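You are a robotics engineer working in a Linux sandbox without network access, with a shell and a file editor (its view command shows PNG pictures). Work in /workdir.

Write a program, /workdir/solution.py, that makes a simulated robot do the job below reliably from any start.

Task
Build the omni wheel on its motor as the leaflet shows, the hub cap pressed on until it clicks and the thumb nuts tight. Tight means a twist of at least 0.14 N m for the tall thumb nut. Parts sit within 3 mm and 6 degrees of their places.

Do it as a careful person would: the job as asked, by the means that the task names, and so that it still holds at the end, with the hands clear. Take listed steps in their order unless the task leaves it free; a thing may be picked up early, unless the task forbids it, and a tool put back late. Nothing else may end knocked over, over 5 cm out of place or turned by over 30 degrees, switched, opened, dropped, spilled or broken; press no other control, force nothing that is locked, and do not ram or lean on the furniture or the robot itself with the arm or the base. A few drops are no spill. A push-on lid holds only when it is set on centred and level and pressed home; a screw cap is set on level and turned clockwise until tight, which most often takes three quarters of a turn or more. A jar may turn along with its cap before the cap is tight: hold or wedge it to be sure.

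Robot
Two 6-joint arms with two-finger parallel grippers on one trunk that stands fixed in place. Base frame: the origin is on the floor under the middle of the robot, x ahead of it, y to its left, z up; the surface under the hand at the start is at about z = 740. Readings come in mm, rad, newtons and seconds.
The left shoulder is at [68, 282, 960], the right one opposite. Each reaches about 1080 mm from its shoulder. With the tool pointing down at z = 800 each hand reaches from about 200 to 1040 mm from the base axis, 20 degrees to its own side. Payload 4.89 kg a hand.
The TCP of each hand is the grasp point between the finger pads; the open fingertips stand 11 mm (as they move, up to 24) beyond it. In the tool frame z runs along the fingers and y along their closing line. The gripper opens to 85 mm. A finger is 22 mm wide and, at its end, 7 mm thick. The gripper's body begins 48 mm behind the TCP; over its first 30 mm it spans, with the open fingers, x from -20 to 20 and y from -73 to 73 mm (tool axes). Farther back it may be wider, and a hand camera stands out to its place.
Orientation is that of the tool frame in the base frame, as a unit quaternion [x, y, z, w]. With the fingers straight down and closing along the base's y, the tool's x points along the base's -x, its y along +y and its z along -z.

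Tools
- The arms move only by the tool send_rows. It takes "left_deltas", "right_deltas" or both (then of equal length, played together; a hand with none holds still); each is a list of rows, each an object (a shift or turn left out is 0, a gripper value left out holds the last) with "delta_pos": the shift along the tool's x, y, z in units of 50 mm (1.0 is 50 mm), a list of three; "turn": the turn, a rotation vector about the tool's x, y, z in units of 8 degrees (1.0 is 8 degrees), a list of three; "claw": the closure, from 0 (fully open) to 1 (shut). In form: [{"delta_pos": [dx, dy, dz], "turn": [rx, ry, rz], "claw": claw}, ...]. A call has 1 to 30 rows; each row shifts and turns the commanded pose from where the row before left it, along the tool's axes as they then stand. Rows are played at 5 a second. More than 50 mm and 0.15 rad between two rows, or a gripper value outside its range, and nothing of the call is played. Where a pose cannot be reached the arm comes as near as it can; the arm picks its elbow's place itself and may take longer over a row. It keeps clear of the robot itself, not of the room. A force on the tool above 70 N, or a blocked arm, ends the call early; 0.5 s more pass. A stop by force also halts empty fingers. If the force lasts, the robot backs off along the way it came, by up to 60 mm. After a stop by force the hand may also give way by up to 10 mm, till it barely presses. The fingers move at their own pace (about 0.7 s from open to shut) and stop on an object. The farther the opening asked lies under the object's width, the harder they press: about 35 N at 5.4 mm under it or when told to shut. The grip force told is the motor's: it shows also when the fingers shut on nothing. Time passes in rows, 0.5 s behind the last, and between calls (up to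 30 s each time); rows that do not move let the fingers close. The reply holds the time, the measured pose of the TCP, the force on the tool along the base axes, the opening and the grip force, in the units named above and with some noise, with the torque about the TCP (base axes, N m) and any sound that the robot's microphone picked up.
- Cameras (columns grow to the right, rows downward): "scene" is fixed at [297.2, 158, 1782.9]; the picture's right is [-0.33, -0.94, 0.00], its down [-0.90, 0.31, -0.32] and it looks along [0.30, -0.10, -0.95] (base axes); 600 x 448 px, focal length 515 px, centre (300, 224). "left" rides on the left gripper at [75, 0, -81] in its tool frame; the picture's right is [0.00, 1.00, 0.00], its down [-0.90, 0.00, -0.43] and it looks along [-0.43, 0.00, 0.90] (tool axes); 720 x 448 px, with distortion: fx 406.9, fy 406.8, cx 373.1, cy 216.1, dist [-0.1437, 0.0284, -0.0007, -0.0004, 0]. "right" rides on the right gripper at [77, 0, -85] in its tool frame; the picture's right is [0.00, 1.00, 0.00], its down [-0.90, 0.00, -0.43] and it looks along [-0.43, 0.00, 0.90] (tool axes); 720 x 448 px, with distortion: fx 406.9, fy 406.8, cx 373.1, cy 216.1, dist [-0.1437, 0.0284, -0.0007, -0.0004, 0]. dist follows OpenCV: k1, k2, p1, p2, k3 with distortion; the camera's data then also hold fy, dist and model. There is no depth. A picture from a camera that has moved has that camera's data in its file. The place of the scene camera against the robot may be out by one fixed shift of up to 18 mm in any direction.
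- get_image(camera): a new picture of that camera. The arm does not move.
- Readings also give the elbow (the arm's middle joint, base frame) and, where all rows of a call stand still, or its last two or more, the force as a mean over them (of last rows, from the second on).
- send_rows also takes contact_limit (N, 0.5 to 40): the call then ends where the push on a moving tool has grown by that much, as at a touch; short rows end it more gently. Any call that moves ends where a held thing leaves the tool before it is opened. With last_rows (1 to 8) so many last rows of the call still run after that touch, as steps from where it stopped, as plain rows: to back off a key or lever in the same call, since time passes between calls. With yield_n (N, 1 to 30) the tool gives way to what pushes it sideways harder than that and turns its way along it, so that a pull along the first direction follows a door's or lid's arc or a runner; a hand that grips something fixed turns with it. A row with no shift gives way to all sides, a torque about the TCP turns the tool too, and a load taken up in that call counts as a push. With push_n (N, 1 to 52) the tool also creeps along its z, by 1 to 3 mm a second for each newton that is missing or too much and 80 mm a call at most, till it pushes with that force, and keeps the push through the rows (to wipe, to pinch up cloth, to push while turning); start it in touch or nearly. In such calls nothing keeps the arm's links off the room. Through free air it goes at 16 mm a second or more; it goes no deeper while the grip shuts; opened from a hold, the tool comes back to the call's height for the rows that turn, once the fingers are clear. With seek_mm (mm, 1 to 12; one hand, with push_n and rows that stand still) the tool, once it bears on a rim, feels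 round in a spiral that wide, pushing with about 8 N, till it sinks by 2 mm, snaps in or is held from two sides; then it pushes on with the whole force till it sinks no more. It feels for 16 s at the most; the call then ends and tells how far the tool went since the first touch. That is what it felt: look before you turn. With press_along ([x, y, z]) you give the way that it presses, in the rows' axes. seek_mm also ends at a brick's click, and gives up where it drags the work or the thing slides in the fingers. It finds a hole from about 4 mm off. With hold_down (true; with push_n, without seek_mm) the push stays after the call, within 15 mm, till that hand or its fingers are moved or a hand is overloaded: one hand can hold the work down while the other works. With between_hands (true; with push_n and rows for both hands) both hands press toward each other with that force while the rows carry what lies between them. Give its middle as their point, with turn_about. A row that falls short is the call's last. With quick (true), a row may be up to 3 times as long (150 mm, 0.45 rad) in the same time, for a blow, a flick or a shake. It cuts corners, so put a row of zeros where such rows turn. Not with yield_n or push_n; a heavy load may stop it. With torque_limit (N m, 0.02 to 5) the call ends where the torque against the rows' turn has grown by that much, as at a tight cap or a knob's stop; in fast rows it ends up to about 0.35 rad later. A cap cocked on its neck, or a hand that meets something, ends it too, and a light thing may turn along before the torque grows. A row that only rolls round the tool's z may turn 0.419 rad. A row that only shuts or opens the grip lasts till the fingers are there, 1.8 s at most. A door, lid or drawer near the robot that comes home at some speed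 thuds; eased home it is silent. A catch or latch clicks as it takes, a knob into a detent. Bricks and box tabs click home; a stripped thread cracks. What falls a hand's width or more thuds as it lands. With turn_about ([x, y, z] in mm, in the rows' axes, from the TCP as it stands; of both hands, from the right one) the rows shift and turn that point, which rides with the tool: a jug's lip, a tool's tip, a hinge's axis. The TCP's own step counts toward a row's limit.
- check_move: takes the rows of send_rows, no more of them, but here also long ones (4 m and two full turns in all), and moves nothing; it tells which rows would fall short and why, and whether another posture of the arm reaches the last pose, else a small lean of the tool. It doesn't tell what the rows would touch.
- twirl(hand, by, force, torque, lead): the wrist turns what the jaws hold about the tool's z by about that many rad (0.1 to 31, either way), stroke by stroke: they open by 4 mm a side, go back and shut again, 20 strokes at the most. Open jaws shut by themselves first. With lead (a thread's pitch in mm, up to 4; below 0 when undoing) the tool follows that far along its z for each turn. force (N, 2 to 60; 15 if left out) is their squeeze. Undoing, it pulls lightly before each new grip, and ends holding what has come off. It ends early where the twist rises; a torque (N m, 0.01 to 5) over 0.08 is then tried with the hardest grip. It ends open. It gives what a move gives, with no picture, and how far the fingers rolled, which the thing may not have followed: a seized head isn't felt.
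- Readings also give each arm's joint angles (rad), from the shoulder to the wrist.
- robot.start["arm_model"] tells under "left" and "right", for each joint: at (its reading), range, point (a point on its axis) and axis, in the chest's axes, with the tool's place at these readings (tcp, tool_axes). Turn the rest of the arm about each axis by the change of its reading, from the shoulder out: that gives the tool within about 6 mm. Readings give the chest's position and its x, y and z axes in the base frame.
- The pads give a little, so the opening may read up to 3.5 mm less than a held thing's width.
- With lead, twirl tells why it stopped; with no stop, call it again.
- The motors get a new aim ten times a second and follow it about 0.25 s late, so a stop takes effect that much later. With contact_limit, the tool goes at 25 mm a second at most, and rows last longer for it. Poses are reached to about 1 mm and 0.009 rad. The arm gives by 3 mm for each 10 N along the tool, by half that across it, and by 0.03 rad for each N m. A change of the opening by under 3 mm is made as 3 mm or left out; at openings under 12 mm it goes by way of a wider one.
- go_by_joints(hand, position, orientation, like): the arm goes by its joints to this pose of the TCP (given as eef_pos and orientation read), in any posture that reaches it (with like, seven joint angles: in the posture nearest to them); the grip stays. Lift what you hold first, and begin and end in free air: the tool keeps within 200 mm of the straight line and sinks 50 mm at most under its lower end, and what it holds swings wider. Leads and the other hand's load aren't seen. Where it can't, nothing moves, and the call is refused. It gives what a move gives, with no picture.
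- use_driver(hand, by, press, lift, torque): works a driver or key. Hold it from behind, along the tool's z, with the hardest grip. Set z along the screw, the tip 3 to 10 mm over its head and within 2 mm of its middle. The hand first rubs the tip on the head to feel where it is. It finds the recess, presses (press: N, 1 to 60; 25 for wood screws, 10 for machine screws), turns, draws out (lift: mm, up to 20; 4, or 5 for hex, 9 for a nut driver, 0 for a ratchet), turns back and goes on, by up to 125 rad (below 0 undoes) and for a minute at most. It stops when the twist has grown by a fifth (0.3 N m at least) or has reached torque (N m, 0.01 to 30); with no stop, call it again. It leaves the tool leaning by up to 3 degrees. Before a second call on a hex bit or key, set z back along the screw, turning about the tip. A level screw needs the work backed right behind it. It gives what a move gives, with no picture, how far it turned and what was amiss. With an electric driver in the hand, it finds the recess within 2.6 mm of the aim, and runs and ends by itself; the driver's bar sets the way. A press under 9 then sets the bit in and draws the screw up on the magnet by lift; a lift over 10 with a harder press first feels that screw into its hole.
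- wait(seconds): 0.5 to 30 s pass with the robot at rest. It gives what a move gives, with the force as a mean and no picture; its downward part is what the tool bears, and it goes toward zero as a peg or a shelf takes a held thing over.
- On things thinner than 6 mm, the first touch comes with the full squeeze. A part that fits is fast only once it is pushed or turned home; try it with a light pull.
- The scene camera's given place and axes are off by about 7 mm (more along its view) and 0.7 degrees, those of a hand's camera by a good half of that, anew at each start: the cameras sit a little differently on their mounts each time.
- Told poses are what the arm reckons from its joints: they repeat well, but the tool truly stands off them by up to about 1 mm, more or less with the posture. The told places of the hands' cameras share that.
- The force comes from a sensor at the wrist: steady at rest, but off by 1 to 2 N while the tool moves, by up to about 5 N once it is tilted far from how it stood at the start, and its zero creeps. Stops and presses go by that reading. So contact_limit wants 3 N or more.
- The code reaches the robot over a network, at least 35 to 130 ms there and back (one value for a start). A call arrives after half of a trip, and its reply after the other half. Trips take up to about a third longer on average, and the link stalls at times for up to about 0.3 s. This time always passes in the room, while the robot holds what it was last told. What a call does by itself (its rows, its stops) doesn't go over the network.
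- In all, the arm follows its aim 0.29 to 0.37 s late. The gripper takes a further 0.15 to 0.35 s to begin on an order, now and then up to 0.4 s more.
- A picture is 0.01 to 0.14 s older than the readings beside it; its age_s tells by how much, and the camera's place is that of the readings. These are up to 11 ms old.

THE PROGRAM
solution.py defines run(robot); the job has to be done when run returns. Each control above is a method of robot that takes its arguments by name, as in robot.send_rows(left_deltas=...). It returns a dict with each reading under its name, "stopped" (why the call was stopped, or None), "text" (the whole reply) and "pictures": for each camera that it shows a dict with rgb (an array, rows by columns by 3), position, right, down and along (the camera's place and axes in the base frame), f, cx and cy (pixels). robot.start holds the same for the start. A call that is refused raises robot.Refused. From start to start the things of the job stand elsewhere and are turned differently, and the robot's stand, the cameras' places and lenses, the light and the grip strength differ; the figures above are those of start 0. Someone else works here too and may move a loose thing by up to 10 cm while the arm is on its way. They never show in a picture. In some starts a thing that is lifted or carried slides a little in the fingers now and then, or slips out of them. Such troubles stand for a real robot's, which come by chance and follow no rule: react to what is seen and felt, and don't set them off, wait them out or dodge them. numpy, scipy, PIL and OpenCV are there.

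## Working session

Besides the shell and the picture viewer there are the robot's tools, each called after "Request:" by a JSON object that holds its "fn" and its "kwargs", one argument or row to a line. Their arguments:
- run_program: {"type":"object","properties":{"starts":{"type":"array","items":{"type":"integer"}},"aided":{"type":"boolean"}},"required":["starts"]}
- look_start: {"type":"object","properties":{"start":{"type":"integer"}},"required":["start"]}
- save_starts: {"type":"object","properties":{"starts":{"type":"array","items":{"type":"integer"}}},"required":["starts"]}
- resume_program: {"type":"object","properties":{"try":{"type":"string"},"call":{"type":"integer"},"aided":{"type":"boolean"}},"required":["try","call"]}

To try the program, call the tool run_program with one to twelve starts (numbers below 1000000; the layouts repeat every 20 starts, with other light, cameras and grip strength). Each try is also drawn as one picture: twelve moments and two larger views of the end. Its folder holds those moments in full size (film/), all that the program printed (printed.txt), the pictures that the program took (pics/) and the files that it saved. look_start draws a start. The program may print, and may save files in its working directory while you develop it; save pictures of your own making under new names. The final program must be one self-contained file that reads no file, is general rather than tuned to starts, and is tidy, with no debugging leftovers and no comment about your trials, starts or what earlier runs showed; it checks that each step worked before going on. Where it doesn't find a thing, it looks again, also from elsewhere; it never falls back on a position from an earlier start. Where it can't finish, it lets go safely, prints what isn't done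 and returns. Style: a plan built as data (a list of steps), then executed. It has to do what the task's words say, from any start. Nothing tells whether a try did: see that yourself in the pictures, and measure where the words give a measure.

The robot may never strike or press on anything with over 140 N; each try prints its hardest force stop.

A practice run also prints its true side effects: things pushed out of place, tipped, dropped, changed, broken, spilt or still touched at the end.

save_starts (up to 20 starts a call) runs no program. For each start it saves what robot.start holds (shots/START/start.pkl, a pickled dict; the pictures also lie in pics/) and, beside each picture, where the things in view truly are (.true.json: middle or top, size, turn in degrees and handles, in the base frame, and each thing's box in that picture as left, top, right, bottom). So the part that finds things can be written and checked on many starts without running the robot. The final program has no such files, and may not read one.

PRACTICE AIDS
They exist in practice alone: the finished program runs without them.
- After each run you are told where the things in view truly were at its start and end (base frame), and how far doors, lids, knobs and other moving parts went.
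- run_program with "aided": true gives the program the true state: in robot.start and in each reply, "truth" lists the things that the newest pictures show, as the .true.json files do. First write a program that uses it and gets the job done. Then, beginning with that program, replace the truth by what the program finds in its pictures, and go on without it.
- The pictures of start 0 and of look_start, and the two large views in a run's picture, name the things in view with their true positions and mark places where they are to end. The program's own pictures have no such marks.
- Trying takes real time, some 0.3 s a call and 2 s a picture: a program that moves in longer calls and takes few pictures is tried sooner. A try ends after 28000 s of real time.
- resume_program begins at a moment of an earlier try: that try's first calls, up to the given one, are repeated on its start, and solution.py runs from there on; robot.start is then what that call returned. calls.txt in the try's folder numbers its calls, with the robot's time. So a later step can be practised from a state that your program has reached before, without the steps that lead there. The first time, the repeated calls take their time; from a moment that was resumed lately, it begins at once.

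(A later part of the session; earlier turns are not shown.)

```bash
cd /workdir && ls && wc -l src/*.py && cat src/10_geometry.py src/20_shapes.py src/25_parts.py
```

```text
base.py
bundle.py
debug.py
dev.py
ex1.py
ex2.py
ex3.py
ex4.py
lib.py
main_t.py
mk.sh
pics
runs
shots
solution.py
src
start0
t1.py
t2.py
t3.py
t4.py
tmp
   83 src/10_geometry.py
   85 src/20_shapes.py
   63 src/25_parts.py
  148 src/30_vision.py
  107 src/40_finders.py
  150 src/50_arm.py
  132 src/60_cell.py
  124 src/70_skills.py
  892 total
import re

import cv2
import numpy as np
from scipy import ndimage, optimize
from scipy.spatial.transform import Rotation

# ---------------------------------------------------------------- frames

X, Y, Z = np.eye(3)


def shift(x=0.0, y=0.0, z=0.0):
    frame = np.eye(4)
    frame[:3, 3] = x, y, z
    return frame


def turn(axis, degrees):
    frame = np.eye(4)
    frame[:3, :3] = Rotation.from_rotvec(np.radians(degrees) * axis).as_matrix()
    return frame


def inverse(frame):
    return np.linalg.inv(frame)


def carry(frame, points):
    return np.asarray(points, float) @ frame[:3, :3].T + frame[:3, 3]


def nudge(frame, step):
    """The frame moved by step[:3] and turned about its own origin by step[3:], in base axes."""
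    moved = frame.copy()
    moved[:3, :3] = Rotation.from_rotvec(step[3:]).as_matrix() @ frame[:3, :3]
    moved[:3, 3] += step[:3]
    return moved


def gap(frame, goal):
    """The step that nudges the frame onto the goal."""
    spin = Rotation.from_matrix(goal[:3, :3] @ frame[:3, :3].T).as_rotvec()
    return np.r_[goal[:3, 3] - frame[:3, 3], spin]


def heading(vector):
    return np.degrees(np.arctan2(vector[1], vector[0]))


def wrap(degrees, period=360.0):
    return (degrees + period / 2) % period - period / 2


def lean(frame):
    """Degrees between the frame's z and straight up."""
    return np.degrees(np.arccos(np.clip(frame[2, 2], -1, 1)))


def upright(x, y, z, yaw=0.0):
    return shift(x, y, z) @ turn(Z, yaw)


def lying(x, y, z, yaw):
    """A frame whose z is level and points along yaw, and whose x points down."""
    return upright(x, y, z, yaw) @ turn(Y, 90)


def polar(radius, degrees, z=0.0):
    angle = np.radians(degrees)
    return np.stack(np.broadcast_arrays(radius * np.cos(angle), radius * np.sin(angle), z), -1)


def unit(vectors):
    return vectors / np.maximum(np.linalg.norm(vectors, axis=-1, keepdims=True), 1e-9)


def apart(a, b):
    """Level distance between two frames or points."""
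    a, b = (np.asarray(v)[:2, 3] if np.ndim(v) == 2 else np.asarray(v)[:2] for v in (a, b))
    return float(np.hypot(*(a - b)))


# ---------------------------------------------------------------- shapes of the parts (mm)

class Lathe:
    """A body of revolution about z: a profile of (z, radius), with visible rims at some corners."""

    def __init__(self, profile, rims, at=(0, 0, 0), sides=True, spacing=2.0):
        self.z, self.r = np.array(profile, float).T
        self.rims, self.at, self.sides, self.spacing = rims, np.array(at, float), sides, spacing

    def edges(self, eye):
        found = [ring(self.r[i], self.at + self.z[i] * Z, self.spacing) for i in self.rims]
        eye = eye - self.at
        for z0, z1, r0, r1 in zip(self.z, self.z[1:], self.r, self.r[1:]):
            if not self.sides or z1 - z0 < 1.5 * self.spacing:
                continue
            slope = (r1 - r0) / (z1 - z0)
            z = np.arange(z0 + self.spacing / 2, z1 - self.spacing / 4, self.spacing)
            cosine = (r0 + slope * (eye[2] - z0)) / max(np.hypot(*eye[:2]), 1e-6)
            if abs(cosine) < 0.98:
                for side in (-1, 1):
                    angle = heading(eye) + side * np.degrees(np.arccos(cosine))
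                    points = self.at + polar(r0 + slope * (z - z0), angle, z)
                    found.append((points, np.tile(unit(polar(slope, angle, 1.0)), (len(z), 1))))
        return found

    def holds(self, points):
        x, y, z = np.moveaxis(points - self.at, -1, 0)
        within = (z > self.z[0] + 0.1) & (z < self.z[-1] - 0.1)
        return within & (np.hypot(x, y) < np.interp(z, self.z, self.r) - 0.2)


class Lines:
    """Edges that are the same from everywhere and hide nothing."""

    def __init__(self, *pieces):
        self.pieces = list(pieces)

    def edges(self, eye):
        return self.pieces

    def holds(self, points):
        return np.zeros(points.shape[:-1], bool)


class Screen:
    """Another part, at its frame, that only hides things."""

    def __init__(self, shape, frame):
        self.body, self.back = shape.members[0], inverse(frame)

    def holds(self, points):
        return self.body.holds(carry(self.back, points))


class Shape:
    def __init__(self, *members, screens=()):
        self.members, self.screens = members, tuple(screens)

    def behind(self, screens):
        return Shape(*self.members, screens=self.screens + tuple(screens))

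    def edges(self, eye):
        """Points and directions of the edges that can be seen from the eye, in the shape's frame."""
        pieces = [piece for member in self.members for piece in member.edges(eye)]
        points, tangents = (np.concatenate(column) for column in zip(*pieces))
        sight = points[:, None] + unit(eye - points)[:, None] * np.arange(0.7, 90, 1.5)[:, None]
        hidden = np.zeros(len(points), bool)
        for body in self.members + self.screens:
            hidden |= body.holds(sight).any(axis=1)
        return points[~hidden], tangents[~hidden]


def ring(radius, centre, spacing=2.0, start=0.0, end=360.0):
    count = max(3, int(np.radians(end - start) * radius / spacing))
    angles = start + (np.arange(count) + 0.5) * (end - start) / count
    return np.asarray(centre, float) + polar(radius, angles), polar(1.0, angles + 90)


def line(a, b, frame=np.eye(4), spacing=2.0):
    a, b = carry(frame, [a, b])
    count = max(1, int(np.linalg.norm(b - a) / spacing) - 1)
    share = (np.arange(count) + 1.0) / (count + 1)
    return a + share[:, None] * (b - a), np.tile(unit(b - a), (count, 1))


TABLE = 740.0
RIM, POCKET_FLOOR, POCKET_HALF = 73.4, 47.55, 19.95
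ROLLER_RING, NOTCH_HALF, NOTCH_END, NOTCH_SINK = 62.0, 3.3, 26.6, 3.5
STUD_RING, HOLE_RADIUS, BORE_RADIUS, BOSS_RADIUS, BOSS_HEIGHT = 35.0, 3.28, 6.23, 18.0, 9.05
FLANGE_TOP, STUD_TOP, SHAFT_TOP = 45.5, 109.8, 119.8
STUD_ANGLES = (0, 120, 240)
ROLLER_RADIUS, ROLLER_HALF, AXLE_RADIUS, AXLE_HALF, RACK_HEIGHT = 13.05, 18.7, 2.7, 25.8, 17.6
CAP_RADIUS, CAP_HEIGHT = 11.9, 13.2
NUT_HALF, HEAD_RADIUS, HEAD_HEIGHT, FOOT_RADIUS = 15.75, 10.65, 10.5, 9.5


def disc_outline(face, first_pocket, notched):
    """A disc's top outline and holes; its x axis points at a stud hole."""
    pieces = [ring(HOLE_RADIUS, polar(STUD_RING, angle, face), 1.0) for angle in STUD_ANGLES]
    pieces.append(ring(BORE_RADIUS, (face + BOSS_HEIGHT) * Z, 1.2))
    mouth = np.degrees(np.arcsin(POCKET_HALF / RIM))
    wall = [(POCKET_FLOOR, POCKET_HALF), (np.sqrt(RIM ** 2 - POCKET_HALF ** 2), POCKET_HALF)]
    if notched:
        near, far = ROLLER_RING - NOTCH_HALF, ROLLER_RING + NOTCH_HALF
        wall[1:1] = [(near, POCKET_HALF), (near, NOTCH_END), (far, NOTCH_END), (far, POCKET_HALF)]
    for angle in first_pocket + 60 * np.arange(6):
        pocket = upright(0, 0, face, angle)
        pieces.append(ring(RIM, face * Z, 2.5, angle + mouth + 1, angle + 59 - mouth))
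        pieces.append(line((POCKET_FLOOR, -POCKET_HALF, 0), (POCKET_FLOOR, POCKET_HALF, 0), pocket, 2.5))
        pieces += [line((a[0], side * a[1], 0), (b[0], side * b[1], 0), pocket)
                   for a, b in zip(wall, wall[1:]) for side in (-1, 1)]
    return Lines(*pieces)


class Disc:
    """One of the wheel's discs: its thickness, its height on the motor and where its pockets lie."""

    def __init__(self, colour, face, level, first_pocket, notched):
        self.name, self.colour, self.face, self.level = colour + " disc", colour, face, level
        self.first_pocket = first_pocket
        self.shape = Shape(disc_outline(face, first_pocket, notched),
                           Lathe([(face, BOSS_RADIUS), (face + BOSS_HEIGHT, BOSS_RADIUS)], [], sides=False))

    def seat(self, pocket):
        """A seated roller's frame in the disc's frame."""
        return turn(Z, self.first_pocket + 60 * pocket) @ lying(ROLLER_RING, 0, self.face - NOTCH_SINK, 90)


GREEN = Disc("green", 17.1, FLANGE_TOP, 30, True)
WHITE = Disc("white", 27.2, GREEN.level + GREEN.face, 0, True)
BLUE = Disc("blue", 11.8, WHITE.level + WHITE.face, 0, False)

SHAFT = Lathe([(FLANGE_TOP, 5.95), (SHAFT_TOP - 1.5, 5.95), (SHAFT_TOP, 5.0)], [2])
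STUDS = [Lathe([(FLANGE_TOP, 2.85), (STUD_TOP, 2.85)], [1], polar(STUD_RING, angle)) for angle in STUD_ANGLES]
MOTOR_BODY = Lathe([(10, 44), (38, 44), (38.01, 41.7), (FLANGE_TOP, 41.7)], [3], sides=False)
MOTOR = Shape(Lines(*[line((62, -58, 9), (62, 58, 9), turn(Z, angle), 3) for angle in (0, 90, 180, 270)]),
              Lines(*[ring(3.8, polar(50 * np.sqrt(2), angle, 15.5), 1.2) for angle in (45, 135, 225, 315)]),
              MOTOR_BODY, SHAFT)
ROTOR = Shape(*STUDS, screens=[SHAFT])

ROLLER = Shape(Lathe([(ROLLER_HALF * t, ROLLER_RADIUS - 2.5 * t * t) for t in np.linspace(-1, 1, 9)],
                     [0, 8], spacing=1.2))
CAP = Shape(Lathe([(0, CAP_RADIUS), (CAP_HEIGHT - 2, CAP_RADIUS), (CAP_HEIGHT, 10.0)], [0, 2], spacing=1.2))
NUT = Shape(Lathe([(-NUT_HALF, FOOT_RADIUS), (2.6 - NUT_HALF, FOOT_RADIUS), (2.61 - NUT_HALF, 6.35),
                   (NUT_HALF - HEAD_HEIGHT - 0.01, 6.35), (NUT_HALF - HEAD_HEIGHT, HEAD_RADIUS),
                   (NUT_HALF, HEAD_RADIUS)], [0, 1, 4, 5], spacing=1.2))
```

```bash
cd /workdir && cat src/30_vision.py src/40_finders.py
```

```text
# ---------------------------------------------------------------- pictures and fitting

class Picture:
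    """A picture with its camera's frame; a hand's picture also knows where its fingers are."""

    def __init__(self, data, tool=None, width=None, mount=np.eye(4)):
        self.rgb = np.asarray(data["rgb"], np.float32)
        self.soft = cv2.GaussianBlur(self.rgb, (0, 0), 0.7)
        self.focal = np.array([data["f"], data.get("fy", data["f"])], float)
        self.centre = np.array([data["cx"], data["cy"]], float)
        self.dist = np.array(data.get("dist", np.zeros(5)), float)
        self.told = camera_frame(data)
        self.frame = self.told @ mount
        self.tool, self.width = tool, width

    @property
    def eye(self):
        return self.frame[:3, 3]

    def project(self, points):
        local = (np.asarray(points, float) - self.eye) @ self.frame[:3, :3]
        depth = np.maximum(local[..., 2], 1.0)
        x, y = (np.clip(local[..., i] / depth, -1.6, 1.6) for i in (0, 1))
        k1, k2, p1, p2, k3 = self.dist
        r2 = x * x + y * y
        scale = 1 + r2 * (k1 + r2 * (k2 + r2 * k3))
        u = x * scale + 2 * p1 * x * y + p2 * (r2 + 2 * x * x)
        v = y * scale + 2 * p2 * x * y + p1 * (r2 + 2 * y * y)
        return np.stack([u, v], -1) * self.focal + self.centre

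    def sample(self, pixels, image=None):
        pixels = np.asarray(pixels, np.float32)
        image = self.soft if image is None else image
        return cv2.remap(image, pixels[..., 0], pixels[..., 1], cv2.INTER_CUBIC,
                         borderMode=cv2.BORDER_REPLICATE)

    def table_colour(self):
        """The middling colour of the picture's light, nearly grey parts."""
        pixels = self.soft[::6, ::6].reshape(-1, 3)
        pixels = pixels[np.ptp(pixels, axis=1) <= 0.25 * pixels.max(axis=1)]
        if len(pixels) < 100:
            return np.full(3, 150.0)
        brightness = pixels.mean(axis=1)
        return np.median(pixels[brightness > 0.6 * np.percentile(brightness, 85)], axis=0)

    def shows(self, points, margin=4):
        """Which points lie in the picture and are not behind a finger."""
        pixels = self.project(points)
        inside = ((pixels > margin) & (pixels < np.array(self.rgb.shape[1::-1]) - 1 - margin)).all(-1)
        if self.tool is None:
            return inside
        into_tool = inverse(self.tool)
        eye = carry(into_tool, self.eye)
        way = carry(into_tool, points) - eye
        way = np.where(np.abs(way) < 1e-6, 1e-6, way)
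        for low, high in finger_boxes(self.width):
            a, b = (low - eye) / way, (high - eye) / way
            enter, leave = np.minimum(a, b).max(-1), np.maximum(a, b).min(-1)
            inside &= ~((enter < leave) & (enter < 1) & (leave > 0))
        return inside


def camera_frame(data):
    frame = np.eye(4)
    axes = np.array([data["right"], data["down"], data["along"]], float).T
    frame[:3, :3] = Rotation.from_matrix(axes).as_matrix()
    frame[:3, 3] = data["position"]
    return frame


def fingertip(width):
    """How far the fingertips stand beyond the TCP at this opening."""
    return np.sqrt(57.5 ** 2 - (width / 2 - 5.5) ** 2) - 33.0


def finger_boxes(width):
    tip, half = fingertip(width), width / 2
    boxes = [((-12.5, half - 1.2, tip - 40), (12.5, half + 9, tip + 1.2)),
             ((-15.0, half + 5, tip - 45), (15.0, half + 22, tip - 10)),
             ((-21.0, min(half, 12), -90), (21.0, 76, tip - 40))]
    mirrored = [((a[0], -b[1], a[2]), (b[0], -a[1], b[2])) for a, b in boxes]
    return [(np.array(a), np.array(b)) for a, b in boxes + mirrored]


def measure_edges(picture, shape, frame, reach):
    """Looks across each visible edge of the shape for the nearest strong step in the picture.

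    Gives the edge points, the change of their offset per mm of shift, the offsets of the steps
    (pixels) and the strength of each step.
    """
    points, tangents = shape.edges(carry(inverse(frame), picture.eye))
    points, tangents = carry(frame, points), tangents @ frame[:3, :3].T
    seen = picture.shows(points)
    points, tangents = points[seen], tangents[seen]
    if not len(points):
        return points, points, np.zeros(0), np.zeros(0)
    pixels = picture.project(points)
    slopes = np.stack([picture.project(points + 0.1 * axis) - pixels for axis in (X, Y, Z)], -1) / 0.1
    along = unit(np.einsum("nij,nj->ni", slopes, tangents))
    across = along[:, ::-1] * [-1, 1]
    offsets = np.arange(-reach - 1, reach + 1.01, 0.5)
    track = pixels[:, None] + offsets[:, None] * across[:, None]
    profile = sum(picture.sample(track + side * along[:, None]) for side in (-1.2, 0, 1.2)) / 3
    step = np.linalg.norm(profile[:, 2:] - profile[:, :-2], axis=-1) / np.sqrt(3)
    offsets = offsets[1:-1]
    peak = (step[:, 1:-1] >= step[:, :-2]) & (step[:, 1:-1] > step[:, 2:])
    merit = np.sqrt(step[:, 1:-1]) * peak * np.exp(-0.5 * (offsets[1:-1] / reach) ** 2)
    best, rows = merit.argmax(axis=1) + 1, np.arange(len(points))
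    before, top, after = (step[rows, best + i] for i in (-1, 0, 1))
    fine = 0.25 * (after - before) / np.maximum(2 * top - before - after, 1e-6)
    strength = np.where(peak.any(axis=1), top, 0.0)
    return points, np.einsum("ni,nij->nj", across, slopes), offsets[best] + np.clip(fine, -0.5, 0.5), strength


def edge_weights(offset, strength, reach):
    return np.clip((strength - 1.5) / 5, 0, 1) / (1 + (offset / max(0.45, reach / 4)) ** 2) ** 2


def agreement(pictures, shape, frame, near=1.0):
    """The share of the shape's visible edges that the pictures bear out to within near pixels."""
    marks = [measure_edges(picture, shape, frame, 1.5 + near)[2:] for picture in pictures]
    offset, strength = (np.concatenate(column) for column in zip(*marks))
    return np.sum((np.abs(offset) < near) & (strength > 2.5)) / max(len(offset), 40)


def fit(pictures, shape, frame, slack, reaches=(8, 6, 4, 3, 2, 2, 2)):
    """The shape's frame that best explains the pictures' edges.

    slack tells how far it may stray from the given frame: x, y, z in mm and about them in degrees.
    """
    start = frame
    stiffness = np.diag(1 / (np.asarray(slack, float) * np.repeat([1, np.radians(1)], 3)) ** 2)
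    for reach in reaches:
        rows, offsets, strengths = [], [], []
        for picture in pictures:
            points, slope, offset, strength = measure_edges(picture, shape, frame, reach)
            rows.append(np.c_[slope, np.cross(points - frame[:3, 3], slope)])
            offsets.append(offset)
            strengths.append(strength)
        rows, offset, strength = (np.concatenate(column) for column in (rows, offsets, strengths))
        step = np.zeros(6)
        for loose in (2, 1, 1):
            weighted = rows.T * edge_weights(offset - rows @ step, strength, reach * loose)
            step = np.linalg.solve(weighted @ rows + stiffness, weighted @ offset + stiffness @ gap(frame, start))
        frame = nudge(frame, step)
    return frame


# ---------------------------------------------------------------- rough finding

WORK_AREA = (230, 960, -560, 680)
HUES = {"orange": (17, 14, 0.55), "yellow": (47, 11, 0.5), "green": (140, 35, 0.3), "blue": (220, 16, 0.38)}


class Overhead:
    """What a picture shows of a level plane, at 1 mm a cell, with the table's colour taken out."""

    def __init__(self, picture, window, z):
        self.corner = np.array([window[0], window[2]], float)
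        x, y = np.meshgrid(np.arange(*window[:2]), np.arange(*window[2:]), indexing="ij")
        points = np.stack([x, y, np.full(x.shape, z)], -1)
        shown = picture.shows(points[::3, ::3], margin=1)
        self.valid = shown.repeat(3, 0).repeat(3, 1)[:x.shape[0], :x.shape[1]]
        self.rgb = np.maximum(picture.sample(picture.project(points)), 1) / picture.table_colour()
        self.grey = self.rgb.mean(-1)

    def coloured(self, colour):
        hue, saturation, value = np.moveaxis(cv2.cvtColor(self.rgb.astype(np.float32), cv2.COLOR_RGB2HSV), -1, 0)
        if colour == "white":
            return self.valid & (saturation < 0.25) & (value > 0.7)
        middle, spread, least = HUES[colour]
        return self.valid & (np.abs(wrap(hue - middle)) < spread) & (saturation > least) & (value > 0.15)

    def place(self, cell):
        return self.corner + cell


def window_about(point, reach):
    x, y = np.round(point[:2])
    return x - reach, x + reach, y - reach, y + reach


def ring_mean(image, inner, outer):
    distance = np.hypot(*np.mgrid[-outer:outer + 1, -outer:outer + 1])
    kernel = ((distance >= inner) & (distance <= outer)).astype(np.float32)
    return cv2.filter2D(image.astype(np.float32), -1, kernel / kernel.sum(), borderType=cv2.BORDER_REPLICATE)


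def peaks(score, least, spacing, count):
    cells = np.argwhere((score == ndimage.maximum_filter(score, 2 * spacing + 1)) & (score > least))
    chosen = []
    for cell in sorted(cells, key=lambda cell: -score[tuple(cell)]):
        if len(chosen) < count and all(np.hypot(*(cell - other)) > spacing for other in chosen):
            chosen.append(cell)
    return chosen


def blobs(view, colour, smallest, largest):
    """Middle and long direction of each patch of that colour and about that area."""
    mask = cv2.morphologyEx(view.coloured(colour).astype(np.uint8), cv2.MORPH_OPEN, np.ones((3, 3), np.uint8))
    labels, _ = ndimage.label(mask)
    for index, box in enumerate(ndimage.find_objects(labels), 1):
        cells = np.argwhere(labels[box] == index) + [box[0].start, box[1].start]
        if smallest < len(cells) < largest:
            yield view.place(cells.mean(0)), heading(np.linalg.eigh(np.cov(cells.T))[1][:, 1])


def spot_motor(picture, window):
    """A bright round flange in a dark surround."""
    view = Overhead(picture, window, TABLE + FLANGE_TOP)
    score = ring_mean(view.valid & (view.grey > 0.6), 8, 39) ** 2 * ring_mean(view.valid & (view.grey < 0.55), 44, 52)
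    return [[upright(*view.place(cell), TABLE, yaw) for yaw in range(-45, 45, 5)] for cell in peaks(score, 0.25, 50, 3)]


def spot_disc(disc, picture, window, floor=TABLE):
    """A dark bore and three dark holes in a face of the disc's colour."""
    face = Overhead(picture, window, floor + disc.face)
    boss = Overhead(picture, window, floor + disc.face + BOSS_HEIGHT)
    bores = ring_mean(np.log(boss.grey), 8, 13) - ring_mean(np.log(boss.grey), 0, 4)
    bores *= boss.valid & (ring_mean(face.coloured(disc.colour), 16, 44) > 0.55)
    holes = (ring_mean(np.log(face.grey), 5, 8) - ring_mean(np.log(face.grey), 0, 2)) * face.valid
    holes = ndimage.maximum_filter(np.clip(holes, 0, 0.6), 3)
    yaws, found = np.arange(-60, 60), []
    for cell in peaks(bores, 0.25, 10, 12):
        at = cell + polar(STUD_RING, yaws[:, None] + STUD_ANGLES)[..., :2]
        darkness = np.sqrt(ndimage.map_coordinates(holes, np.moveaxis(at, -1, 0), order=1)).sum(1)
        yaw = yaws[ndimage.gaussian_filter1d(darkness, 2, mode="wrap").argmax()]
        found.append((darkness.max() * min(bores[tuple(cell)], 1.0), upright(*face.place(cell), floor, yaw)))
    return [[frame] for _, frame in sorted(found, key=lambda entry: -entry[0])[:3]]


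def spot_rollers(picture, window, height=TABLE + RACK_HEIGHT):
    view = Overhead(picture, window, height)
    return [[lying(*middle, height, yaw + extra) for extra in (0, -12, 12, -25, 25)]
            for middle, yaw in blobs(view, "orange", 450, 3500)]


def spot_cap(picture, window):
    view = Overhead(picture, window, TABLE + CAP_HEIGHT / 2)
    return [[upright(*middle, TABLE)] for middle, _ in blobs(view, "yellow", 280, 1500)]


def spot_nuts(picture, window):
    """Small colourless patches with much detail on an otherwise plain table."""
    view = Overhead(picture, window, TABLE + HEAD_RADIUS)
    tone = np.log(view.grey)
    detail = np.abs(cv2.GaussianBlur(tone, (0, 0), 1.0) - cv2.GaussianBlur(tone, (0, 0), 3.0))
    dark = cv2.morphologyEx((view.grey < 0.5).astype(np.uint8), cv2.MORPH_OPEN, np.ones((11, 11), np.uint8))
    gaudy = ndimage.binary_opening(np.ptp(view.rgb, axis=-1) > 0.3 * view.rgb.max(-1), iterations=2)
    plain = ~ndimage.binary_dilation(dark | gaudy | ~view.valid, iterations=7)
    detail = np.minimum(detail, 0.08) * plain
    score = ring_mean(detail, 0, 15) - 1.5 * ring_mean(detail, 24, 34)
    return [view.place(cell) for cell in peaks(score * (ring_mean(plain, 0, 10) > 0.7), 0.012, 22, 10)]
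```

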